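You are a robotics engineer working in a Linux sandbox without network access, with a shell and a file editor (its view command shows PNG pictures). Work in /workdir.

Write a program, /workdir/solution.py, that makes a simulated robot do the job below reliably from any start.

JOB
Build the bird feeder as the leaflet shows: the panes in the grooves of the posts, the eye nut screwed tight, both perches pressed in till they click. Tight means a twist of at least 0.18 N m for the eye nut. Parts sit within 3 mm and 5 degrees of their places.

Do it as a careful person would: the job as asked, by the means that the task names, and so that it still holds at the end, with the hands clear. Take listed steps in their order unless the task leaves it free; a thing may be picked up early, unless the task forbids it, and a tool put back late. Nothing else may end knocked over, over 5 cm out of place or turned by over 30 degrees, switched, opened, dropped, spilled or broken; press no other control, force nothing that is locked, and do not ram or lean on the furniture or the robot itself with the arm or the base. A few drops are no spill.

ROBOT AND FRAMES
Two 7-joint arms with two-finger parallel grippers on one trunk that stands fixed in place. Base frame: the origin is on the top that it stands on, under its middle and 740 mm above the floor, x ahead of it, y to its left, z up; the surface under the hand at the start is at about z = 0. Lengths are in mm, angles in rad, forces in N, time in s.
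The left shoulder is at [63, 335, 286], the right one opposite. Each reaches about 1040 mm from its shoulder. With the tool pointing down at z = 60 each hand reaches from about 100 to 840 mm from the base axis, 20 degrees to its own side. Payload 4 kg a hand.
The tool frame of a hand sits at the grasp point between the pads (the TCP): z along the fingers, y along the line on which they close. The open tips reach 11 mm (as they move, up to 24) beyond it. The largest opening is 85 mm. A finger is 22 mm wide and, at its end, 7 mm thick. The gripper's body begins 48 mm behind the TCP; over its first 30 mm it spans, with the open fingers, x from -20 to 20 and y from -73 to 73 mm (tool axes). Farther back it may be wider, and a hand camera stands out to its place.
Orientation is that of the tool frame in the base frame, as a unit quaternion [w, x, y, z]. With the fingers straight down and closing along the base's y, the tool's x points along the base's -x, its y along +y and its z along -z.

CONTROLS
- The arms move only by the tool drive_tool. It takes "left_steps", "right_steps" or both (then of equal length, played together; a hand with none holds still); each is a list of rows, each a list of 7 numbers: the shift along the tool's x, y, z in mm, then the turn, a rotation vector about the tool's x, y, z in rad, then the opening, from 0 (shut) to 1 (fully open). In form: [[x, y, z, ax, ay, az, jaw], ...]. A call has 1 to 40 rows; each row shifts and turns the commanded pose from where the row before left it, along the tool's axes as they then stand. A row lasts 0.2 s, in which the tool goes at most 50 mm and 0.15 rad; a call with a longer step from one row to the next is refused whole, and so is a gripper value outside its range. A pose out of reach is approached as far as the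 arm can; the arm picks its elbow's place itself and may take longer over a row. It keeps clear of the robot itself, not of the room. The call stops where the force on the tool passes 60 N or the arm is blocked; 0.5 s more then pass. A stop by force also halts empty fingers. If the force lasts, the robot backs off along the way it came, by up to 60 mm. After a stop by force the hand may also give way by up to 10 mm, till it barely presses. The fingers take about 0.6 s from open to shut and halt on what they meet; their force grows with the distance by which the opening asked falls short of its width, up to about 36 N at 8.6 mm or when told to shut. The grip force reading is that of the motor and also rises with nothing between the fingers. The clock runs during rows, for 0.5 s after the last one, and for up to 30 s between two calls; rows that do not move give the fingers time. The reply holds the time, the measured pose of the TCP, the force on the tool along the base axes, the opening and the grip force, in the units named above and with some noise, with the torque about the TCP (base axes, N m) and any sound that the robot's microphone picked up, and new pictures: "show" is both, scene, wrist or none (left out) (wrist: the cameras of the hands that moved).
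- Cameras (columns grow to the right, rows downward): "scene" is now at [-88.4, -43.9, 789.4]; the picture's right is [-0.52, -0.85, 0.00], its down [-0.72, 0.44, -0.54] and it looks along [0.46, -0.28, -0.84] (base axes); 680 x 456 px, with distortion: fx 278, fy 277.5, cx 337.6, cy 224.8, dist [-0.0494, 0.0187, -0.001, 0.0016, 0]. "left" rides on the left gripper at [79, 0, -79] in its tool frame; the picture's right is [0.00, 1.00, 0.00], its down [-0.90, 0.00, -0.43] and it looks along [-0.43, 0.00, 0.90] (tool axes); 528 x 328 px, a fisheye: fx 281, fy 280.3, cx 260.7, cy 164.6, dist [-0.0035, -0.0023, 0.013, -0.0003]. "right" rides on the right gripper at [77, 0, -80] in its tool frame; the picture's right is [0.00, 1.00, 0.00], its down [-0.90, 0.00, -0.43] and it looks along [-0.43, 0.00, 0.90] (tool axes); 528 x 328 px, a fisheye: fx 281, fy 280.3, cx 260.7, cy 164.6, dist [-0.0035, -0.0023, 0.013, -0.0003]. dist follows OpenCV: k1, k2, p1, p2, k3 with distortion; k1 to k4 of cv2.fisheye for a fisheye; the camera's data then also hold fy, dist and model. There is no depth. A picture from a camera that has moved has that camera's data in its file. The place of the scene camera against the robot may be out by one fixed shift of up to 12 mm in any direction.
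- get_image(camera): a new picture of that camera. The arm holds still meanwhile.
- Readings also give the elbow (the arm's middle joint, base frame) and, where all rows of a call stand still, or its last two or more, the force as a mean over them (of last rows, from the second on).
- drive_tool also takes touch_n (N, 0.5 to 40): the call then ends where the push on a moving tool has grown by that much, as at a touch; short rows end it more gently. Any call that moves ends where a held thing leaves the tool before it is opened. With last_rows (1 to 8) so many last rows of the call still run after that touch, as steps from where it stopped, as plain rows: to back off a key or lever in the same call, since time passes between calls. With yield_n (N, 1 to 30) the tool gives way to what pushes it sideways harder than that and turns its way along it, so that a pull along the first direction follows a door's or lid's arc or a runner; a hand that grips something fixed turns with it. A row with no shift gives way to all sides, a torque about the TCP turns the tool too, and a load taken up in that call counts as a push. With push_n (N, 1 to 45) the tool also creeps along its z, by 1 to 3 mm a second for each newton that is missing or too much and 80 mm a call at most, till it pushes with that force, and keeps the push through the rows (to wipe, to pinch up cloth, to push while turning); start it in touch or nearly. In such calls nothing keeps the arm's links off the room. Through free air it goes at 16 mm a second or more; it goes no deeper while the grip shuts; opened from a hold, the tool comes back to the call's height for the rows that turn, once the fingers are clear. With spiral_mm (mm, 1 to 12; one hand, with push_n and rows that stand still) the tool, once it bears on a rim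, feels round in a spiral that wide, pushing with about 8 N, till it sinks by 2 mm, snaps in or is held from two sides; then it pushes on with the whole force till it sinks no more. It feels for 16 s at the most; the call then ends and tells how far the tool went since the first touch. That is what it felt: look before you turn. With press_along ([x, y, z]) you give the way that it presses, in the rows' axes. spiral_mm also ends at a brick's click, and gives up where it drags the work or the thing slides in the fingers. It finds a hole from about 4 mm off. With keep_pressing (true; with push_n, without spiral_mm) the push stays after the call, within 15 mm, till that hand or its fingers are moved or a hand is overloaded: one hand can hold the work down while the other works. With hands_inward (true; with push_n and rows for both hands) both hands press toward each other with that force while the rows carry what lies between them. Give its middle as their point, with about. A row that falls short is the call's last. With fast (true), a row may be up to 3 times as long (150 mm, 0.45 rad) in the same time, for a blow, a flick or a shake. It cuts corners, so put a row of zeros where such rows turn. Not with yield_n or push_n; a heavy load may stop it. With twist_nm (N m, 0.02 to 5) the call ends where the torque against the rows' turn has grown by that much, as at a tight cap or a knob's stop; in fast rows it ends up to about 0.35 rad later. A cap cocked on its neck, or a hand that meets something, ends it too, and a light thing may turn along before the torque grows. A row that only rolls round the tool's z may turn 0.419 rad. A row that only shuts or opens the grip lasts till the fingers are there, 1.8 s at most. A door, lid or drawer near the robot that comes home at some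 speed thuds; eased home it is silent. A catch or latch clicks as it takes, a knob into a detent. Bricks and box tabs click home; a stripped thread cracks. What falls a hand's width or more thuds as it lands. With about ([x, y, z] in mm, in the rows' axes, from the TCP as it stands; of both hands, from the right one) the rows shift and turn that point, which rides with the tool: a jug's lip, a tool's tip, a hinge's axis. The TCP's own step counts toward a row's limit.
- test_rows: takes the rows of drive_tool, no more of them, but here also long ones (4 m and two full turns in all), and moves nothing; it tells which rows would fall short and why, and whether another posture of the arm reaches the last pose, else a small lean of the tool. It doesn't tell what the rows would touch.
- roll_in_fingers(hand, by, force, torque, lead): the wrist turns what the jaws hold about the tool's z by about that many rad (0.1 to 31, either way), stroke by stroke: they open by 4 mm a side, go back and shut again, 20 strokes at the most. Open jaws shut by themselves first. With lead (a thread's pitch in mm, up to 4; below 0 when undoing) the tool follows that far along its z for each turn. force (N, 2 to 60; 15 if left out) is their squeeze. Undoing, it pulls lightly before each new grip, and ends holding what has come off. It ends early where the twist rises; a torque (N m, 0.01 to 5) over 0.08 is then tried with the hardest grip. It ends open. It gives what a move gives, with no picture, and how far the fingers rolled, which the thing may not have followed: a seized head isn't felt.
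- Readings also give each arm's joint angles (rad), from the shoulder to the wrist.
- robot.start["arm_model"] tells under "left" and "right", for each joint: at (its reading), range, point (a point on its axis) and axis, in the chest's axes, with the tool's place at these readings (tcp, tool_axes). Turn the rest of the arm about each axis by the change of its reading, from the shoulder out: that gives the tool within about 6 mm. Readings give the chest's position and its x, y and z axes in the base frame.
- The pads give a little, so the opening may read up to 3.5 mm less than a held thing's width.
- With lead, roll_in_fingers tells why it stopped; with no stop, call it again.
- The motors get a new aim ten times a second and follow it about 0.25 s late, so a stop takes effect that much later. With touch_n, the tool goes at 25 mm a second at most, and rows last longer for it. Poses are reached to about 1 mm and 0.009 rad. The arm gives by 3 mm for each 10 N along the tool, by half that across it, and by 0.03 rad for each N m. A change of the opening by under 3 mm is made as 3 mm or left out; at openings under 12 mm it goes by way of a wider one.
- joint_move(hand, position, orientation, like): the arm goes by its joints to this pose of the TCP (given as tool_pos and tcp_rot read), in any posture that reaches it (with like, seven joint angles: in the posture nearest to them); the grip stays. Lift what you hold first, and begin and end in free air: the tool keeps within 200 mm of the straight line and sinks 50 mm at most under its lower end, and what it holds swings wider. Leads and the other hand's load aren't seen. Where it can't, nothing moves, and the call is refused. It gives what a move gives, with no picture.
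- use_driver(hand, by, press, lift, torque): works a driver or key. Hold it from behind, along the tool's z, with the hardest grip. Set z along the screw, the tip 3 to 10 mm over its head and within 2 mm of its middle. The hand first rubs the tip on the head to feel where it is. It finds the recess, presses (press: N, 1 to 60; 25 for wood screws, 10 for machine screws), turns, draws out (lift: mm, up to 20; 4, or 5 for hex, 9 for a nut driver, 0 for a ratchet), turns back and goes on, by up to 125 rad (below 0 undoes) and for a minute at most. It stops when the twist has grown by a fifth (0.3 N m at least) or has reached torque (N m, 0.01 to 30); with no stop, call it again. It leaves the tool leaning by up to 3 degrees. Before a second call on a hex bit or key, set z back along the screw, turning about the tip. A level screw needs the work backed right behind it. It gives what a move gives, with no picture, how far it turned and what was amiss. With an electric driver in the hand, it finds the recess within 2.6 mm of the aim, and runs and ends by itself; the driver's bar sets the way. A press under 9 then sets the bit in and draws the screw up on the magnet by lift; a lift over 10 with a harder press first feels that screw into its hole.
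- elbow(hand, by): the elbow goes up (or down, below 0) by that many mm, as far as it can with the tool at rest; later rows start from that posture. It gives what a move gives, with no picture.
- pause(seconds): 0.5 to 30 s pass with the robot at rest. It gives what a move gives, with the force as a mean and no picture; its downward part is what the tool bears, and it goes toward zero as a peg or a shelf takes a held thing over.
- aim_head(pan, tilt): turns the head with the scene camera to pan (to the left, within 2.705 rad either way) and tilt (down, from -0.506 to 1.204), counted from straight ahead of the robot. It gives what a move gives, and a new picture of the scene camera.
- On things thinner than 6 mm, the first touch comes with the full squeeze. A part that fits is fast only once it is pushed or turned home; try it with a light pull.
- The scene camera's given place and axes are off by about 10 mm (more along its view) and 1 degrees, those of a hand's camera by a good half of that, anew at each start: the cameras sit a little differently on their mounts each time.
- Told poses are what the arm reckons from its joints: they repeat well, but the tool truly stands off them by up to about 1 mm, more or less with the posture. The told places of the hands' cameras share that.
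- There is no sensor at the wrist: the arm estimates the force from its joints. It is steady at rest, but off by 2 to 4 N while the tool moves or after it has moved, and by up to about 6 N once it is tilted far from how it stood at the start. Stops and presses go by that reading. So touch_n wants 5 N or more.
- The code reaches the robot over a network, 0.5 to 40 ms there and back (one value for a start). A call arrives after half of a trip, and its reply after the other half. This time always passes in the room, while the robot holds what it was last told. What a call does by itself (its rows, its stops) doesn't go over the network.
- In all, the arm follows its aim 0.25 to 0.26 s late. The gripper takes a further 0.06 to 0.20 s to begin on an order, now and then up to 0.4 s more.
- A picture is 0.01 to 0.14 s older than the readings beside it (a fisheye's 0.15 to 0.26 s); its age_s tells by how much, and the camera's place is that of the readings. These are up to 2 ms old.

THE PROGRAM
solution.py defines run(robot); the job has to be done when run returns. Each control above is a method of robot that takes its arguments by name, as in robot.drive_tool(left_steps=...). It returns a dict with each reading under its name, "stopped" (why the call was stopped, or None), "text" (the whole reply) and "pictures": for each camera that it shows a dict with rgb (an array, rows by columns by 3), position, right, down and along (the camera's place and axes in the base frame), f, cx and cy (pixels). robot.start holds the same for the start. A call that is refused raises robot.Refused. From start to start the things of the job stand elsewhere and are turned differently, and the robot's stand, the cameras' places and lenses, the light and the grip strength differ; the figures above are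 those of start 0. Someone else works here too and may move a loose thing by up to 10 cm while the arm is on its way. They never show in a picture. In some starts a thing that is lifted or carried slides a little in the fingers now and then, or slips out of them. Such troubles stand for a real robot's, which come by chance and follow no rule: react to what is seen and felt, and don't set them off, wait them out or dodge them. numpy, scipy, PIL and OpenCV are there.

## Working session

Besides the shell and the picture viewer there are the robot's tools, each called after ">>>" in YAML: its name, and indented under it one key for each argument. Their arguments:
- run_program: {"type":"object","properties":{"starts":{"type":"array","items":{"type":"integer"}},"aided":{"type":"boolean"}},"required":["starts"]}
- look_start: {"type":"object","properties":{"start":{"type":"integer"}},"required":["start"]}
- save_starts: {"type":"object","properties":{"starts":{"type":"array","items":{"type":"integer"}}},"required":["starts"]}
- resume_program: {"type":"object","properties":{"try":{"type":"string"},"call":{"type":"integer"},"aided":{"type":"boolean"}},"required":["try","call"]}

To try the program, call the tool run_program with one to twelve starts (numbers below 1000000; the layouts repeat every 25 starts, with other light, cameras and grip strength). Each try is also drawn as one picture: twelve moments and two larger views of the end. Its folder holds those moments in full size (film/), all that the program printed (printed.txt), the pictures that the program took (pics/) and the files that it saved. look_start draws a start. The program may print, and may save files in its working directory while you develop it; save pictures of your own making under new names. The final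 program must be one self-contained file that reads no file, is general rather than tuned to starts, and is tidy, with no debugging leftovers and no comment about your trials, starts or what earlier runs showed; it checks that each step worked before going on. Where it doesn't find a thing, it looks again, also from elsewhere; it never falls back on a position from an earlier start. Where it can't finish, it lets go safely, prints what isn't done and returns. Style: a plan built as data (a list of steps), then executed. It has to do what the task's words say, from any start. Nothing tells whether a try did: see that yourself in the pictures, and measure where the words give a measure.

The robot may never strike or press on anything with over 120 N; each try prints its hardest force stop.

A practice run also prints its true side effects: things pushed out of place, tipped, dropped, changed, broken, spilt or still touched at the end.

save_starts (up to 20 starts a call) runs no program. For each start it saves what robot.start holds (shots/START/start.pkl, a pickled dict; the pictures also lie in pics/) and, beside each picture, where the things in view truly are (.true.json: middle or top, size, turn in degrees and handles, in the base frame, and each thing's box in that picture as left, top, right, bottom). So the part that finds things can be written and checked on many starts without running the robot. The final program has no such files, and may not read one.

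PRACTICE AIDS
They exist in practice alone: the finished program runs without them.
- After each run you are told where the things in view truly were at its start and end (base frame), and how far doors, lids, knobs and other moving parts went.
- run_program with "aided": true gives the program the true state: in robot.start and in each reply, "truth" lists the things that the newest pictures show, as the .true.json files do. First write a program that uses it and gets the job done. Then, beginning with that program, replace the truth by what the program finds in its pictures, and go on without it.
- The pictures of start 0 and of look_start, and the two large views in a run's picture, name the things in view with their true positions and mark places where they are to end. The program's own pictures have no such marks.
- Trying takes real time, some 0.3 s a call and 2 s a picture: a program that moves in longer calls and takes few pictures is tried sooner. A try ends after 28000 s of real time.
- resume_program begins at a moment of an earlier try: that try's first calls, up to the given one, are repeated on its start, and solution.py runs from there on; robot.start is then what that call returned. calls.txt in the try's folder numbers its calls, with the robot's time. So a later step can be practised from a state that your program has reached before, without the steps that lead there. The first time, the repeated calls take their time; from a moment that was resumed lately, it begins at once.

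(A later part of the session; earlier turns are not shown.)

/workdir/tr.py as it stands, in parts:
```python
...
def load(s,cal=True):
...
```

View /workdir/m243.png

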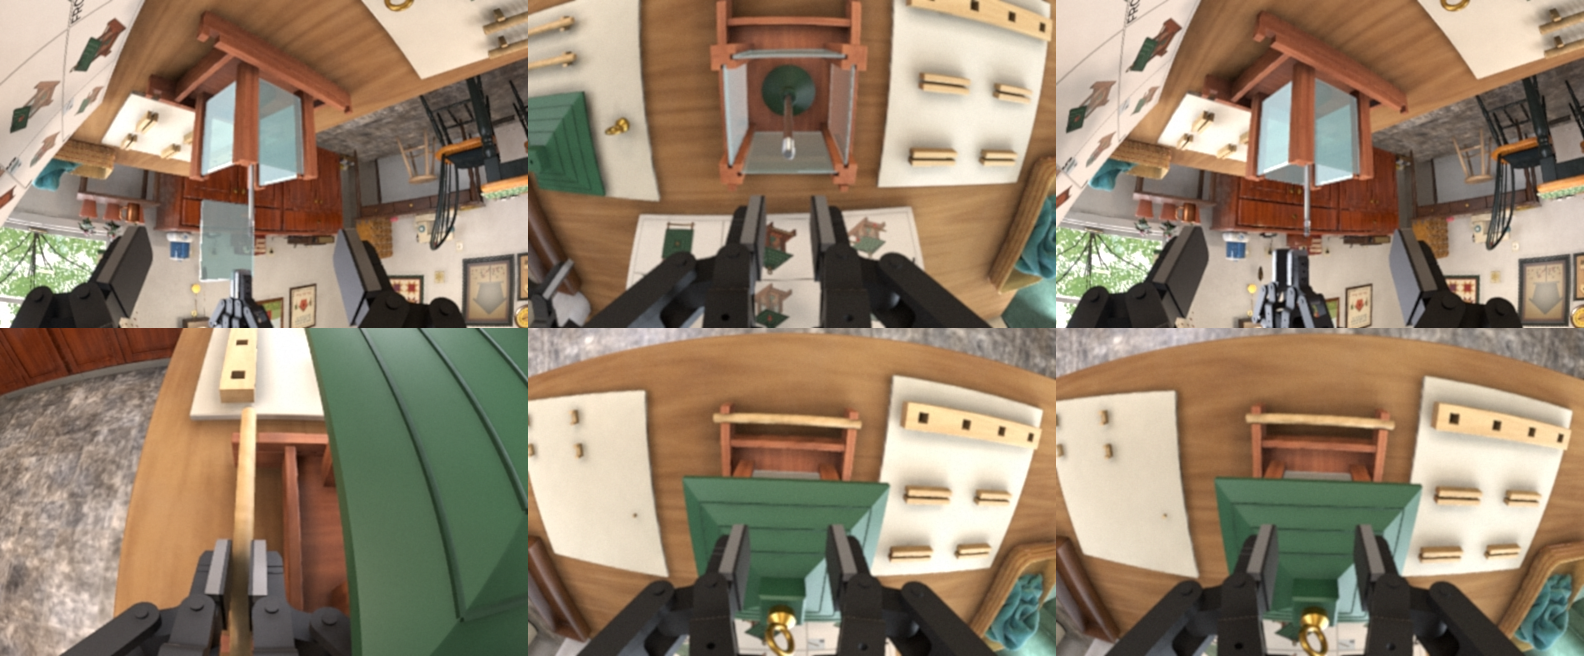

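>>> run_program:
  starts: [248,249,250,251,252,253,254,255,256,257,258,259]

```text
start 248: the program ran to its end; ended at 1000 s after 484 calls; force stops 0; side effects: none; picture: runs/067_start248/film.png
truly, at the start (base frame, mm): bird feeder floor middle [507.0, -185.0, 101.0], turned 87.0 degrees; seed cone middle [637.0, -16.0, 28.0], turned 90.0 degrees; grooved post middle [618.0, -606.0, 76.0], turned 88.0 degrees; feeder pane middle [419.0, -441.0, 58.0], turned 88.0 degrees; grooved post middle [620.0, -541.0, 76.0], turned 88.0 degrees; feeder pane middle [416.0, -565.0, 58.0], turned 88.0 degrees; grooved post middle [621.0, -476.0, 76.0], turned 178.0 degrees; feeder pane middle [519.0, -444.0, 58.0], turned 88.0 degrees; grooved post middle [623.0, -411.0, 76.0], turned -2.0 degrees; feeder pane middle [516.0, -568.0, 58.0], turned 88.0 degrees; feeder roof middle [471.0, 113.0, 42.0], turned 90.0 degrees; eye nut middle [502.0, -27.0, 27.0], turned 90.0 degrees; round perch middle [601.0, 119.0, 21.0], turned 90.0 degrees; round perch middle [651.0, 119.0, 21.0], turned 90.0 degrees; teal t-shirt middle [264.0, -746.0, 44.0], its own corners (two of the hem, then the upper outer ends) [[257.0, -748.0, 33.0], [251.0, -743.0, 7.0], [325.0, -756.0, 6.0], [181.0, -777.0, 6.0]], the middle of its top edge [262.0, -804.0, 7.0], 15% lying open; leaflet middle [250.0, -220.0, 133.0], turned 90.0 degrees
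truly, at the end (base frame, mm): bird feeder floor middle [509.0, -188.0, 101.0], turned 87.0 degrees; seed cone middle [509.0, -188.0, 38.0], turned -177.0 degrees; grooved post middle [552.0, -236.0, 67.0], turned 87.0 degrees; feeder pane middle [555.0, -191.0, 80.0], turned 87.0 degrees; grooved post middle [460.0, -231.0, 67.0], turned -3.0 degrees; feeder pane middle [506.0, -233.0, 80.0], turned 177.0 degrees; grooved post middle [557.0, -144.0, 67.0], turned 177.0 degrees; feeder pane middle [462.0, -185.0, 80.0], turned 87.0 degrees; grooved post middle [465.0, -139.0, 67.0], turned -94.0 degrees; feeder pane middle [511.0, -142.0, 80.0], turned 177.0 degrees; feeder roof middle [510.0, -188.0, 161.0], turned 87.0 degrees; eye nut middle [509.0, -188.0, 214.0], turned 39.0 degrees; round perch middle [401.0, -182.0, 27.0], turned 87.0 degrees; round perch middle [617.0, -194.0, 27.0], turned 87.0 degrees; teal t-shirt middle [264.0, -746.0, 44.0], its own corners (two of the hem, then the upper outer ends) [[257.0, -748.0, 33.0], [251.0, -743.0, 7.0], [325.0, -756.0, 6.0], [181.0, -777.0, 6.0]], the middle of its top edge [262.0, -804.0, 7.0], 15% lying open; cream parts board middle [515.0, -506.0, 13.0], turned 88.0 degrees
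The eye nut took a twist of 0.45 N m.
lay perch 2 in its notches: the part slipped out of the fingers
The bird feeder is built.

start 249: the program ran to its end; ended at 897 s after 433 calls; force stops 0; side effects: none; picture: runs/067_start249/film.png
truly, at the start (base frame, mm): bird feeder floor middle [524.0, -211.0, 101.0], turned 70.0 degrees; seed cone middle [633.0, -17.0, 28.0], turned 87.0 degrees; grooved post middle [632.0, -604.0, 76.0], turned 91.0 degrees; feeder pane middle [426.0, -447.0, 58.0], turned 91.0 degrees; grooved post middle [631.0, -539.0, 76.0], turned 91.0 degrees; feeder pane middle [428.0, -571.0, 58.0], turned 91.0 degrees; grooved post middle [630.0, -474.0, 76.0], turned -179.0 degrees; feeder pane middle [526.0, -446.0, 58.0], turned 91.0 degrees; grooved post middle [629.0, -409.0, 76.0], turned 1.0 degrees; feeder pane middle [528.0, -570.0, 58.0], turned 91.0 degrees; feeder roof middle [476.0, 122.0, 42.0], turned 87.0 degrees; eye nut middle [498.0, -19.0, 27.0], turned 87.0 degrees; round perch middle [606.0, 120.0, 21.0], turned 87.0 degrees; round perch middle [656.0, 117.0, 21.0], turned 87.0 degrees; leaflet middle [250.0, -220.0, 133.0], turned 93.0 degrees; cream parts board middle [525.0, -508.0, 13.0], turned 91.0 degrees
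truly, at the end (base frame, mm): bird feeder floor middle [522.0, -210.0, 101.0], turned 87.0 degrees; seed cone middle [522.0, -211.0, 38.0], turned 81.0 degrees; grooved post middle [566.0, -258.0, 67.0], turned 88.0 degrees; feeder pane middle [568.0, -213.0, 80.0], turned 87.0 degrees; grooved post middle [474.0, -254.0, 67.0], turned -2.0 degrees; feeder pane middle [520.0, -257.0, 80.0], turned 177.0 degrees; grooved post middle [570.0, -166.0, 67.0], turned 178.0 degrees; feeder pane middle [475.0, -209.0, 80.0], turned -93.0 degrees; grooved post middle [478.0, -162.0, 67.0], turned -93.0 degrees; feeder roof middle [521.0, -210.0, 161.0], turned 88.0 degrees; eye nut middle [522.0, -210.0, 214.0], turned 41.0 degrees; round perch middle [414.0, -205.0, 27.0], turned 87.0 degrees; round perch middle [629.0, -215.0, 27.0], turned 87.0 degrees; teal t-shirt middle [264.0, -745.0, 44.0], its own corners (two of the hem, then the upper outer ends) [[257.0, -748.0, 33.0], [251.0, -743.0, 7.0], [325.0, -756.0, 6.0], [181.0, -777.0, 6.0]], the middle of its top edge [262.0, -804.0, 7.0], 15% lying open; cream parts board middle [525.0, -508.0, 13.0], turned 91.0 degrees; splint basket middle [270.0, -752.0, 28.0], turned 90.0 degrees
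The eye nut took a twist of 0.26 N m.
The bird feeder is built.

start 250: the program ran to its end; ended at 903 s after 411 calls; force stops 0; side effects: none; picture: runs/067_start250/film.png
truly, at the start (base frame, mm): bird feeder floor middle [519.0, -181.0, 101.0], turned 84.0 degrees; seed cone middle [637.0, -12.0, 28.0], turned 89.0 degrees; grooved post middle [640.0, -581.0, 76.0], turned 95.0 degrees; feeder pane middle [423.0, -441.0, 58.0], turned 95.0 degrees; grooved post middle [633.0, -516.0, 76.0], turned 95.0 degrees; feeder pane middle [434.0, -565.0, 58.0], turned 95.0 degrees; grooved post middle [627.0, -451.0, 76.0], turned -175.0 degrees; feeder pane middle [522.0, -432.0, 58.0], turned 95.0 degrees; grooved post middle [621.0, -387.0, 76.0], turned 5.0 degrees; feeder pane middle [534.0, -555.0, 58.0], turned 95.0 degrees; feeder roof middle [474.0, 121.0, 42.0], turned 89.0 degrees; eye nut middle [502.0, -20.0, 27.0], turned 89.0 degrees; round perch middle [605.0, 124.0, 21.0], turned 89.0 degrees; round perch middle [655.0, 123.0, 21.0], turned 89.0 degrees; leaflet middle [250.0, -220.0, 133.0], turned 90.0 degrees; cream parts board middle [534.0, 80.0, 11.0], turned 89.0 degrees
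truly, at the end (base frame, mm): bird feeder floor middle [519.0, -182.0, 101.0], turned 83.0 degrees; seed cone middle [519.0, -182.0, 38.0], turned 74.0 degrees; grooved post middle [559.0, -234.0, 67.0], turned 83.0 degrees; feeder pane middle [565.0, -188.0, 80.0], turned -97.0 degrees; grooved post middle [468.0, -223.0, 67.0], turned -7.0 degrees; feeder pane middle [513.0, -229.0, 80.0], turned 173.0 degrees; grooved post middle [570.0, -142.0, 67.0], turned 173.0 degrees; feeder pane middle [473.0, -178.0, 80.0], turned -97.0 degrees; grooved post middle [479.0, -132.0, 67.0], turned -97.0 degrees; feeder pane middle [525.0, -137.0, 80.0], turned 173.0 degrees; feeder roof middle [520.0, -183.0, 161.0], turned 83.0 degrees; eye nut middle [519.0, -182.0, 214.0], turned 40.0 degrees; round perch middle [412.0, -170.0, 27.0], turned 83.0 degrees; round perch middle [626.0, -195.0, 27.0], turned 83.0 degrees; teal t-shirt middle [264.0, -746.0, 44.0], its own corners (two of the hem, then the upper outer ends) [[257.0, -748.0, 33.0], [251.0, -743.0, 7.0], [325.0, -756.0, 6.0], [181.0, -777.0, 6.0]], the middle of its top edge [262.0, -804.0, 7.0], 15% lying open; cream parts board middle [526.0, -494.0, 13.0], turned 95.0 degrees
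The eye nut took a twist of 0.35 N m.
The bird feeder is built.

start 251: the program ran to its end; ended at 967 s after 465 calls; force stops 0; side effects: none; picture: runs/067_start251/film.png
truly, at the start (base frame, mm): bird feeder floor middle [543.0, -229.0, 101.0], turned 95.0 degrees; seed cone middle [637.0, -48.0, 28.0], turned 87.0 degrees; grooved post middle [635.0, -613.0, 76.0], turned 90.0 degrees; feeder pane middle [432.0, -453.0, 58.0], turned 90.0 degrees; grooved post middle [635.0, -548.0, 76.0], turned 90.0 degrees; feeder pane middle [432.0, -577.0, 58.0], turned 90.0 degrees; grooved post middle [635.0, -483.0, 76.0], turned 180.0 degrees; feeder pane middle [532.0, -453.0, 58.0], turned 90.0 degrees; grooved post middle [635.0, -418.0, 76.0], turned 0.0 degrees; feeder pane middle [532.0, -577.0, 58.0], turned 90.0 degrees; feeder roof middle [480.0, 90.0, 42.0], turned 87.0 degrees; eye nut middle [502.0, -51.0, 27.0], turned 87.0 degrees; round perch middle [610.0, 88.0, 21.0], turned 87.0 degrees; round perch middle [660.0, 85.0, 21.0], turned 87.0 degrees; cream parts board middle [537.0, 47.0, 11.0], turned 87.0 degrees; cream parts board middle [530.0, -515.0, 13.0], turned 90.0 degrees
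truly, at the end (base frame, mm): bird feeder floor middle [492.0, -268.0, 101.0], turned 95.0 degrees; seed cone middle [492.0, -267.0, 38.0], turned 73.0 degrees; grooved post middle [450.0, -317.0, 67.0], turned 5.0 degrees; feeder pane middle [447.0, -271.0, 80.0], turned -85.0 degrees; grooved post middle [542.0, -310.0, 67.0], turned 95.0 degrees; feeder pane middle [496.0, -314.0, 80.0], turned -176.0 degrees; grooved post middle [534.0, -218.0, 67.0], turned -175.0 degrees; feeder pane middle [537.0, -264.0, 80.0], turned -85.0 degrees; grooved post middle [442.0, -226.0, 67.0], turned -85.0 degrees; feeder pane middle [488.0, -222.0, 80.0], turned -175.0 degrees; feeder roof middle [491.0, -267.0, 161.0], turned 5.0 degrees; eye nut middle [492.0, -267.0, 214.0], turned 53.0 degrees; round perch middle [600.0, -259.0, 27.0], turned 95.0 degrees; round perch middle [385.0, -276.0, 27.0], turned 95.0 degrees; teal t-shirt middle [264.0, -746.0, 44.0], its own corners (two of the hem, then the upper outer ends) [[257.0, -748.0, 33.0], [251.0, -743.0, 7.0], [325.0, -756.0, 6.0], [181.0, -777.0, 6.0]], the middle of its top edge [262.0, -804.0, 7.0], 15% lying open; cream parts board middle [530.0, -515.0, 13.0], turned 90.0 degrees
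The eye nut took a twist of 0.35 N m.
The bird feeder is built.

start 252: the program ran to its end; ended at 1441 s after 641 calls; force stops 0; side effects: none; picture: runs/067_start252/film.png
truly, at the start (base frame, mm): bird feeder floor middle [512.0, -213.0, 101.0], turned 89.0 degrees; seed cone middle [639.0, -38.0, 28.0], turned 91.0 degrees; grooved post middle [621.0, -611.0, 76.0], turned 88.0 degrees; feeder pane middle [423.0, -445.0, 58.0], turned 88.0 degrees; grooved post middle [623.0, -546.0, 76.0], turned 88.0 degrees; feeder pane middle [419.0, -569.0, 58.0], turned 88.0 degrees; grooved post middle [625.0, -481.0, 76.0], turned 178.0 degrees; feeder pane middle [523.0, -448.0, 58.0], turned 88.0 degrees; grooved post middle [627.0, -416.0, 76.0], turned -2.0 degrees; feeder pane middle [519.0, -572.0, 58.0], turned 88.0 degrees; feeder roof middle [472.0, 89.0, 42.0], turned 91.0 degrees; eye nut middle [504.0, -50.0, 27.0], turned 91.0 degrees; round perch middle [603.0, 96.0, 21.0], turned 91.0 degrees; round perch middle [653.0, 97.0, 21.0], turned 91.0 degrees; cream parts board middle [519.0, -510.0, 13.0], turned 88.0 degrees; cream parts board middle [533.0, 50.0, 11.0], turned 91.0 degrees
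truly, at the end (base frame, mm): bird feeder floor middle [513.0, -214.0, 101.0], turned 88.0 degrees; seed cone middle [513.0, -214.0, 38.0], turned -151.0 degrees; grooved post middle [558.0, -262.0, 67.0], turned 88.0 degrees; feeder pane middle [512.0, -260.0, 80.0], turned 178.0 degrees; grooved post middle [466.0, -259.0, 67.0], turned -2.0 degrees; feeder pane middle [560.0, -215.0, 80.0], turned -92.0 degrees; grooved post middle [469.0, -166.0, 67.0], turned -92.0 degrees; grooved post middle [561.0, -170.0, 67.0], turned 178.0 degrees; feeder pane middle [468.0, -212.0, 80.0], turned -92.0 degrees; feeder roof middle [513.0, -215.0, 161.0], turned 88.0 degrees; eye nut middle [513.0, -214.0, 214.0], turned 39.0 degrees; round perch middle [405.0, -210.0, 27.0], turned 88.0 degrees; round perch middle [621.0, -218.0, 27.0], turned 88.0 degrees; teal t-shirt middle [264.0, -746.0, 44.0], its own corners (two of the hem, then the upper outer ends) [[257.0, -748.0, 33.0], [251.0, -743.0, 7.0], [325.0, -756.0, 6.0], [181.0, -777.0, 6.0]], the middle of its top edge [262.0, -804.0, 7.0], 15% lying open; cream parts board middle [519.0, -510.0, 13.0], turned 88.0 degrees; splint basket middle [270.0, -752.0, 28.0], turned 90.0 degrees
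set post 1 in its socket: the part slipped out of the fingers
set post 4 in its socket: no grip fits the post
set post 4 in its socket: no grip fits the post
set post 4 in its socket: no grip fits the post
slide pane 1 into its grooves: the part slipped out of the fingers
The eye nut took a twist of 0.41 N m.
lay perch 2 in its notches: the fingers missed the perch
lay perch 2 in its notches: the part slipped out of the fingers
The bird feeder is built.

start 253: the program ran to its end; ended at 884 s after 428 calls; force stops 0; side effects: none; picture: runs/067_start253/film.png
truly, at the start (base frame, mm): bird feeder floor middle [511.0, -196.0, 101.0], turned 95.0 degrees; seed cone middle [626.0, -39.0, 28.0], turned 82.0 degrees; grooved post middle [624.0, -606.0, 76.0], turned 87.0 degrees; feeder pane middle [430.0, -436.0, 58.0], turned 87.0 degrees; grooved post middle [628.0, -541.0, 76.0], turned 87.0 degrees; feeder pane middle [424.0, -560.0, 58.0], turned 87.0 degrees; grooved post middle [631.0, -476.0, 76.0], turned 177.0 degrees; feeder pane middle [530.0, -441.0, 58.0], turned 87.0 degrees; grooved post middle [634.0, -411.0, 76.0], turned -3.0 degrees; feeder pane middle [523.0, -565.0, 58.0], turned 87.0 degrees; feeder roof middle [480.0, 112.0, 42.0], turned 82.0 degrees; eye nut middle [491.0, -31.0, 27.0], turned 82.0 degrees; round perch middle [611.0, 99.0, 21.0], turned 82.0 degrees; round perch middle [660.0, 92.0, 21.0], turned 82.0 degrees; cream parts board middle [534.0, 64.0, 11.0], turned 82.0 degrees; cream parts board middle [524.0, -503.0, 13.0], turned 87.0 degrees
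truly, at the end (base frame, mm): bird feeder floor middle [512.0, -198.0, 101.0], turned 95.0 degrees; seed cone middle [512.0, -198.0, 38.0], turned 73.0 degrees; grooved post middle [470.0, -248.0, 67.0], turned 5.0 degrees; feeder pane middle [466.0, -202.0, 80.0], turned -85.0 degrees; grooved post middle [561.0, -240.0, 67.0], turned 95.0 degrees; feeder pane middle [515.0, -244.0, 80.0], turned -175.0 degrees; grooved post middle [462.0, -156.0, 67.0], turned -87.0 degrees; feeder pane middle [557.0, -195.0, 80.0], turned 95.0 degrees; grooved post middle [554.0, -148.0, 67.0], turned -175.0 degrees; feeder pane middle [508.0, -152.0, 80.0], turned -175.0 degrees; feeder roof middle [513.0, -198.0, 161.0], turned 95.0 degrees; eye nut middle [512.0, -198.0, 214.0], turned 40.0 degrees; round perch middle [404.0, -206.0, 27.0], turned 95.0 degrees; round perch middle [620.0, -189.0, 27.0], turned 95.0 degrees; teal t-shirt middle [264.0, -745.0, 44.0], its own corners (two of the hem, then the upper outer ends) [[257.0, -748.0, 33.0], [251.0, -743.0, 7.0], [325.0, -756.0, 6.0], [181.0, -777.0, 6.0]], the middle of its top edge [262.0, -804.0, 7.0], 15% lying open; cream parts board middle [524.0, -503.0, 13.0], turned 87.0 degrees
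The eye nut took a twist of 0.33 N m.
The bird feeder is built.

start 254: the program ran to its end; ended at 978 s after 475 calls; force stops 0; side effects: none; picture: runs/067_start254/film.png
truly, at the start (base frame, mm): bird feeder floor middle [505.0, -218.0, 101.0], turned 105.0 degrees; seed cone middle [634.0, -11.0, 28.0], turned 86.0 degrees; grooved post middle [626.0, -597.0, 76.0], turned 89.0 degrees; feeder pane middle [426.0, -434.0, 58.0], turned 89.0 degrees; grooved post middle [627.0, -532.0, 76.0], turned 89.0 degrees; feeder pane middle [424.0, -558.0, 58.0], turned 89.0 degrees; grooved post middle [628.0, -467.0, 76.0], turned 179.0 degrees; feeder pane middle [526.0, -436.0, 58.0], turned 89.0 degrees; grooved post middle [630.0, -402.0, 76.0], turned -1.0 degrees; feeder pane middle [524.0, -560.0, 58.0], turned 89.0 degrees; feeder roof middle [478.0, 129.0, 42.0], turned 86.0 degrees; eye nut middle [499.0, -13.0, 27.0], turned 86.0 degrees; round perch middle [609.0, 126.0, 21.0], turned 86.0 degrees; round perch middle [658.0, 123.0, 21.0], turned 86.0 degrees; cream parts board middle [523.0, -498.0, 13.0], turned 89.0 degrees; cream parts board middle [535.0, 85.0, 11.0], turned 86.0 degrees
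truly, at the end (base frame, mm): bird feeder floor middle [503.0, -218.0, 101.0], turned 105.0 degrees; seed cone middle [503.0, -217.0, 38.0], turned 70.0 degrees; grooved post middle [470.0, -274.0, 67.0], turned 15.0 degrees; feeder pane middle [458.0, -230.0, 80.0], turned 105.0 degrees; grooved post middle [559.0, -250.0, 67.0], turned 105.0 degrees; feeder pane middle [515.0, -262.0, 80.0], turned -165.0 degrees; grooved post middle [535.0, -161.0, 67.0], turned -165.0 degrees; feeder pane middle [547.0, -205.0, 80.0], turned -75.0 degrees; grooved post middle [446.0, -185.0, 67.0], turned -75.0 degrees; feeder pane middle [491.0, -173.0, 80.0], turned -165.0 degrees; feeder roof middle [503.0, -218.0, 161.0], turned 105.0 degrees; eye nut middle [503.0, -218.0, 214.0], turned 60.0 degrees; round perch middle [607.0, -190.0, 27.0], turned 105.0 degrees; round perch middle [398.0, -245.0, 27.0], turned -75.0 degrees; teal t-shirt middle [264.0, -746.0, 44.0], its own corners (two of the hem, then the upper outer ends) [[257.0, -748.0, 33.0], [251.0, -743.0, 7.0], [325.0, -756.0, 6.0], [181.0, -777.0, 6.0]], the middle of its top edge [262.0, -804.0, 7.0], 15% lying open; cream parts board middle [523.0, -498.0, 13.0], turned 89.0 degrees
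set the roof on: the roof is not where it was seen
The eye nut took a twist of 0.35 N m.
The bird feeder is built.

start 255: the program ran to its end; ended at 1074 s after 500 calls; force stops 0; side effects: none; picture: runs/067_start255/film.png
truly, at the start (base frame, mm): bird feeder floor middle [533.0, -203.0, 101.0], turned 92.0 degrees; seed cone middle [638.0, -42.0, 28.0], turned 88.0 degrees; grooved post middle [620.0, -599.0, 76.0], turned 89.0 degrees; feeder pane middle [420.0, -435.0, 58.0], turned 89.0 degrees; grooved post middle [621.0, -534.0, 76.0], turned 89.0 degrees; feeder pane middle [418.0, -559.0, 58.0], turned 89.0 degrees; grooved post middle [622.0, -469.0, 76.0], turned 179.0 degrees; feeder pane middle [520.0, -437.0, 58.0], turned 89.0 degrees; grooved post middle [623.0, -404.0, 76.0], turned -1.0 degrees; feeder pane middle [518.0, -561.0, 58.0], turned 89.0 degrees; feeder roof middle [477.0, 93.0, 42.0], turned 88.0 degrees; eye nut middle [503.0, -48.0, 27.0], turned 88.0 degrees; round perch middle [608.0, 94.0, 21.0], turned 88.0 degrees; round perch middle [658.0, 93.0, 21.0], turned 88.0 degrees; cream parts board middle [517.0, -499.0, 13.0], turned 89.0 degrees; teal t-shirt middle [264.0, -746.0, 44.0], its own corners (two of the hem, then the upper outer ends) [[257.0, -748.0, 33.0], [251.0, -743.0, 7.0], [325.0, -756.0, 6.0], [181.0, -777.0, 6.0]], the middle of its top edge [262.0, -804.0, 7.0], 15% lying open
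truly, at the end (base frame, mm): bird feeder floor middle [533.0, -202.0, 101.0], turned 92.0 degrees; seed cone middle [533.0, -202.0, 38.0], turned -170.0 degrees; grooved post middle [488.0, -249.0, 67.0], turned 2.0 degrees; feeder pane middle [487.0, -203.0, 80.0], turned -88.0 degrees; grooved post middle [580.0, -246.0, 67.0], turned 94.0 degrees; feeder pane middle [534.0, -247.0, 80.0], turned -178.0 degrees; grooved post middle [485.0, -157.0, 67.0], turned -88.0 degrees; feeder pane middle [578.0, -200.0, 80.0], turned 92.0 degrees; grooved post middle [577.0, -154.0, 67.0], turned -178.0 degrees; feeder pane middle [531.0, -156.0, 80.0], turned -178.0 degrees; feeder roof middle [533.0, -201.0, 161.0], turned 92.0 degrees; eye nut middle [533.0, -202.0, 214.0], turned 49.0 degrees; round perch middle [425.0, -205.0, 27.0], turned 92.0 degrees; round perch middle [640.0, -198.0, 27.0], turned 92.0 degrees; teal t-shirt middle [264.0, -746.0, 44.0], its own corners (two of the hem, then the upper outer ends) [[257.0, -748.0, 33.0], [251.0, -743.0, 7.0], [325.0, -756.0, 6.0], [181.0, -777.0, 6.0]], the middle of its top edge [262.0, -804.0, 7.0], 15% lying open; cream parts board middle [517.0, -499.0, 13.0], turned 89.0 degrees
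start the eye nut on the rod: the part slipped out of the fingers
The eye nut took a twist of 0.35 N m.
The bird feeder is built.

start 256: the program ran to its end; ended at 898 s after 413 calls; force stops 0; side effects: none; picture: runs/067_start256/film.png
truly, at the start (base frame, mm): bird feeder floor middle [517.0, -220.0, 101.0], turned 97.0 degrees; seed cone middle [637.0, -17.0, 28.0], turned 88.0 degrees; grooved post middle [619.0, -569.0, 76.0], turned 88.0 degrees; feeder pane middle [422.0, -401.0, 58.0], turned 88.0 degrees; grooved post middle [621.0, -504.0, 76.0], turned 88.0 degrees; feeder pane middle [418.0, -525.0, 58.0], turned 88.0 degrees; grooved post middle [624.0, -439.0, 76.0], turned 178.0 degrees; feeder pane middle [522.0, -405.0, 58.0], turned 88.0 degrees; grooved post middle [627.0, -374.0, 76.0], turned -2.0 degrees; feeder pane middle [517.0, -529.0, 58.0], turned 88.0 degrees; feeder roof middle [477.0, 119.0, 42.0], turned 88.0 degrees; eye nut middle [502.0, -22.0, 27.0], turned 88.0 degrees; round perch middle [607.0, 119.0, 21.0], turned 88.0 degrees; round perch middle [657.0, 118.0, 21.0], turned 88.0 degrees; leaflet middle [249.0, -236.0, 133.0], turned 90.0 degrees; cream parts board middle [518.0, -467.0, 13.0], turned 88.0 degrees
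truly, at the end (base frame, mm): bird feeder floor middle [523.0, -224.0, 101.0], turned 97.0 degrees; seed cone middle [523.0, -225.0, 38.0], turned 63.0 degrees; grooved post middle [482.0, -276.0, 67.0], turned 7.0 degrees; feeder pane middle [477.0, -230.0, 80.0], turned -83.0 degrees; grooved post middle [574.0, -265.0, 67.0], turned 97.0 degrees; feeder pane middle [528.0, -270.0, 80.0], turned -173.0 degrees; grooved post middle [563.0, -173.0, 67.0], turned -173.0 degrees; feeder pane middle [569.0, -218.0, 80.0], turned -83.0 degrees; grooved post middle [472.0, -184.0, 67.0], turned -83.0 degrees; feeder roof middle [523.0, -224.0, 161.0], turned 7.0 degrees; eye nut middle [523.0, -224.0, 214.0], turned 50.0 degrees; round perch middle [416.0, -237.0, 27.0], turned 97.0 degrees; round perch middle [630.0, -212.0, 27.0], turned 97.0 degrees; teal t-shirt middle [264.0, -746.0, 44.0], its own corners (two of the hem, then the upper outer ends) [[257.0, -748.0, 33.0], [251.0, -743.0, 7.0], [325.0, -756.0, 6.0], [181.0, -777.0, 6.0]], the middle of its top edge [262.0, -804.0, 7.0], 15% lying open; cream parts board middle [518.0, -467.0, 13.0], turned 88.0 degrees; splint basket middle [270.0, -752.0, 28.0], turned 90.0 degrees
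set the roof on: the part slipped out of the fingers
The eye nut took a twist of 0.41 N m.
The bird feeder is built.

start 257: the program ran to its end; ended at 873 s after 427 calls; force stops 0; side effects: none; picture: runs/067_start257/film.png
truly, at the start (base frame, mm): bird feeder floor middle [549.0, -228.0, 101.0], turned 95.0 degrees; seed cone middle [636.0, -3.0, 28.0], turned 87.0 degrees; grooved post middle [635.0, -613.0, 76.0], turned 90.0 degrees; feeder pane middle [432.0, -453.0, 58.0], turned 90.0 degrees; grooved post middle [635.0, -548.0, 76.0], turned 90.0 degrees; feeder pane middle [432.0, -577.0, 58.0], turned 90.0 degrees; grooved post middle [635.0, -482.0, 76.0], turned 180.0 degrees; feeder pane middle [532.0, -453.0, 58.0], turned 90.0 degrees; grooved post middle [635.0, -418.0, 76.0], turned 0.0 degrees; feeder pane middle [532.0, -577.0, 58.0], turned 90.0 degrees; feeder roof middle [478.0, 135.0, 42.0], turned 87.0 degrees; eye nut middle [501.0, -7.0, 27.0], turned 87.0 degrees; round perch middle [609.0, 134.0, 21.0], turned 87.0 degrees; round perch middle [659.0, 131.0, 21.0], turned 87.0 degrees; cream parts board middle [536.0, 92.0, 11.0], turned 87.0 degrees; cream parts board middle [530.0, -515.0, 13.0], turned 90.0 degrees
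truly, at the end (base frame, mm): bird feeder floor middle [547.0, -231.0, 101.0], turned 95.0 degrees; seed cone middle [547.0, -231.0, 38.0], turned 16.0 degrees; grooved post middle [505.0, -281.0, 67.0], turned 5.0 degrees; feeder pane middle [501.0, -235.0, 80.0], turned -85.0 degrees; grooved post middle [597.0, -273.0, 67.0], turned 95.0 degrees; feeder pane middle [551.0, -277.0, 80.0], turned -175.0 degrees; grooved post middle [589.0, -181.0, 67.0], turned -174.0 degrees; feeder pane middle [593.0, -227.0, 80.0], turned 95.0 degrees; grooved post middle [497.0, -189.0, 67.0], turned -85.0 degrees; feeder roof middle [547.0, -231.0, 161.0], turned 96.0 degrees; eye nut middle [547.0, -231.0, 214.0], turned 42.0 degrees; round perch middle [439.0, -240.0, 27.0], turned 95.0 degrees; round perch middle [654.0, -221.0, 27.0], turned 95.0 degrees; teal t-shirt middle [264.0, -745.0, 44.0], its own corners (two of the hem, then the upper outer ends) [[257.0, -748.0, 33.0], [251.0, -743.0, 7.0], [325.0, -756.0, 6.0], [181.0, -777.0, 6.0]], the middle of its top edge [262.0, -804.0, 7.0], 15% lying open; cream parts board middle [530.0, -515.0, 13.0], turned 90.0 degrees; splint basket middle [270.0, -752.0, 28.0], turned 90.0 degrees
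The eye nut took a twist of 0.44 N m.
The bird feeder is built.

start 258: the program ran to its end; ended at 936 s after 438 calls; force stops 0; side effects: none; picture: runs/067_start258/film.png
truly, at the start (base frame, mm): bird feeder floor middle [511.0, -252.0, 101.0], turned 86.0 degrees; seed cone middle [632.0, -42.0, 28.0], turned 84.0 degrees; grooved post middle [618.0, -589.0, 76.0], turned 90.0 degrees; feeder pane middle [416.0, -429.0, 58.0], turned 90.0 degrees; grooved post middle [618.0, -524.0, 76.0], turned 90.0 degrees; feeder pane middle [416.0, -553.0, 58.0], turned 90.0 degrees; grooved post middle [618.0, -459.0, 76.0], turned 180.0 degrees; feeder pane middle [516.0, -429.0, 58.0], turned 90.0 degrees; grooved post middle [618.0, -394.0, 76.0], turned 0.0 degrees; feeder pane middle [516.0, -553.0, 58.0], turned 90.0 degrees; feeder roof middle [482.0, 104.0, 42.0], turned 84.0 degrees; eye nut middle [497.0, -38.0, 27.0], turned 84.0 degrees; round perch middle [612.0, 96.0, 21.0], turned 84.0 degrees; round perch middle [662.0, 90.0, 21.0], turned 84.0 degrees; cream parts board middle [513.0, -491.0, 13.0], turned 90.0 degrees; leaflet middle [245.0, -221.0, 133.0], turned 89.0 degrees
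truly, at the end (base frame, mm): bird feeder floor middle [511.0, -252.0, 101.0], turned 85.0 degrees; seed cone middle [511.0, -252.0, 38.0], turned 48.0 degrees; grooved post middle [553.0, -303.0, 67.0], turned 85.0 degrees; feeder pane middle [557.0, -257.0, 80.0], turned 85.0 degrees; grooved post middle [461.0, -294.0, 67.0], turned -5.0 degrees; feeder pane middle [507.0, -299.0, 80.0], turned 175.0 degrees; grooved post middle [561.0, -211.0, 67.0], turned 175.0 degrees; feeder pane middle [465.0, -249.0, 80.0], turned -95.0 degrees; grooved post middle [469.0, -203.0, 67.0], turned -95.0 degrees; feeder roof middle [511.0, -253.0, 161.0], turned 85.0 degrees; eye nut middle [511.0, -252.0, 214.0], turned 38.0 degrees; round perch middle [403.0, -243.0, 27.0], turned 85.0 degrees; round perch middle [618.0, -262.0, 27.0], turned 85.0 degrees; teal t-shirt middle [264.0, -745.0, 44.0], its own corners (two of the hem, then the upper outer ends) [[257.0, -748.0, 33.0], [251.0, -743.0, 7.0], [325.0, -756.0, 6.0], [181.0, -777.0, 6.0]], the middle of its top edge [262.0, -804.0, 7.0], 15% lying open; cream parts board middle [513.0, -491.0, 13.0], turned 90.0 degrees; splint basket middle [270.0, -752.0, 28.0], turned 90.0 degrees
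The eye nut took a twist of 0.35 N m.
The bird feeder is built.

start 259: the program ran to its end; ended at 939 s after 464 calls; force stops 0; side effects: none; picture: runs/067_start259/film.png
truly, at the start (base frame, mm): bird feeder floor middle [527.0, -226.0, 101.0], turned 91.0 degrees; seed cone middle [636.0, -35.0, 28.0], turned 89.0 degrees; grooved post middle [618.0, -584.0, 76.0], turned 90.0 degrees; feeder pane middle [415.0, -425.0, 58.0], turned 90.0 degrees; grooved post middle [618.0, -519.0, 76.0], turned 90.0 degrees; feeder pane middle [415.0, -549.0, 58.0], turned 90.0 degrees; grooved post middle [618.0, -454.0, 76.0], turned -180.0 degrees; feeder pane middle [515.0, -425.0, 58.0], turned 90.0 degrees; grooved post middle [618.0, -389.0, 76.0], turned 0.0 degrees; feeder pane middle [515.0, -549.0, 58.0], turned 90.0 degrees; feeder roof middle [473.0, 97.0, 42.0], turned 89.0 degrees; eye nut middle [501.0, -44.0, 27.0], turned 89.0 degrees; round perch middle [603.0, 100.0, 21.0], turned 89.0 degrees; round perch middle [653.0, 100.0, 21.0], turned 89.0 degrees; cream parts board middle [513.0, -487.0, 13.0], turned 90.0 degrees; leaflet middle [245.0, -233.0, 133.0], turned 89.0 degrees
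truly, at the end (base frame, mm): bird feeder floor middle [528.0, -226.0, 101.0], turned 91.0 degrees; seed cone middle [528.0, -226.0, 38.0], turned 80.0 degrees; grooved post middle [483.0, -273.0, 67.0], turned 1.0 degrees; feeder pane middle [482.0, -226.0, 80.0], turned -89.0 degrees; grooved post middle [575.0, -271.0, 67.0], turned 91.0 degrees; feeder pane middle [529.0, -272.0, 80.0], turned -179.0 degrees; grooved post middle [481.0, -181.0, 67.0], turned -89.0 degrees; feeder pane middle [574.0, -225.0, 80.0], turned 91.0 degrees; grooved post middle [573.0, -179.0, 67.0], turned -179.0 degrees; feeder roof middle [528.0, -226.0, 161.0], turned 91.0 degrees; eye nut middle [528.0, -226.0, 214.0], turned 48.0 degrees; round perch middle [420.0, -228.0, 27.0], turned 91.0 degrees; round perch middle [636.0, -225.0, 27.0], turned 91.0 degrees; teal t-shirt middle [264.0, -746.0, 44.0], its own corners (two of the hem, then the upper outer ends) [[257.0, -748.0, 33.0], [251.0, -743.0, 7.0], [325.0, -756.0, 6.0], [181.0, -777.0, 6.0]], the middle of its top edge [262.0, -804.0, 7.0], 15% lying open; cream parts board middle [513.0, -487.0, 13.0], turned 90.0 degrees; splint basket middle [270.0, -752.0, 28.0], turned 90.0 degrees
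The eye nut took a twist of 0.38 N m.
The bird feeder is built.
```

```bash
cd /workdir; python - <<'E'
import glob,json
from PIL import Image, ImageDraw
im=Image.new('RGB',(528*4,328*3))
for n,d in enumerate(sorted(glob.glob('runs/067*'))):
    P=sorted(glob.glob(d+'/pics/*.png'))
    for i,p in enumerate(P):
        if p.endswith('_left.png'):
            j=json.load(open(p[:-4]+'.json'))
            if j['along'][2]>-0.8 and j['along'][1]<-0.5 and P[i-1].endswith('_right.png') and int(p.split('/')[-1][:3])-int(P[i-1].split('/')[-1][:3])==1: last=i
    p=P[last-1]; a=Image.open(p).convert('RGB'); ImageDraw.Draw(a).text((4,4),d[-3:]+' '+p.split('/')[-1],fill=(0,0,255))
    im.paste(a,(n%4*528,n//4*328))
im.save('m_top.png')
P=sorted(glob.glob('runs/067_start251/pics/*.png'))[:24]
im=Image.new('RGB',(352*6,219*4))
for n,p in enumerate(P):
    a=Image.open(p).convert('RGB').resize((352,219)); ImageDraw.Draw(a).text((4,4),p.split('/')[-1],fill=(0,0,255)); im.paste(a,(n%6*352,n//6*219))
im.save('m251.png')
E
ls runs/067_start251/film
```

```text
00_0s.png
01_38s.png
02_64s.png
03_118s.png
04_175s.png
05_223s.png
06_314s.png
07_395s.png
08_551s.png
09_761s.png
10_844s.png
11_967s.png
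```

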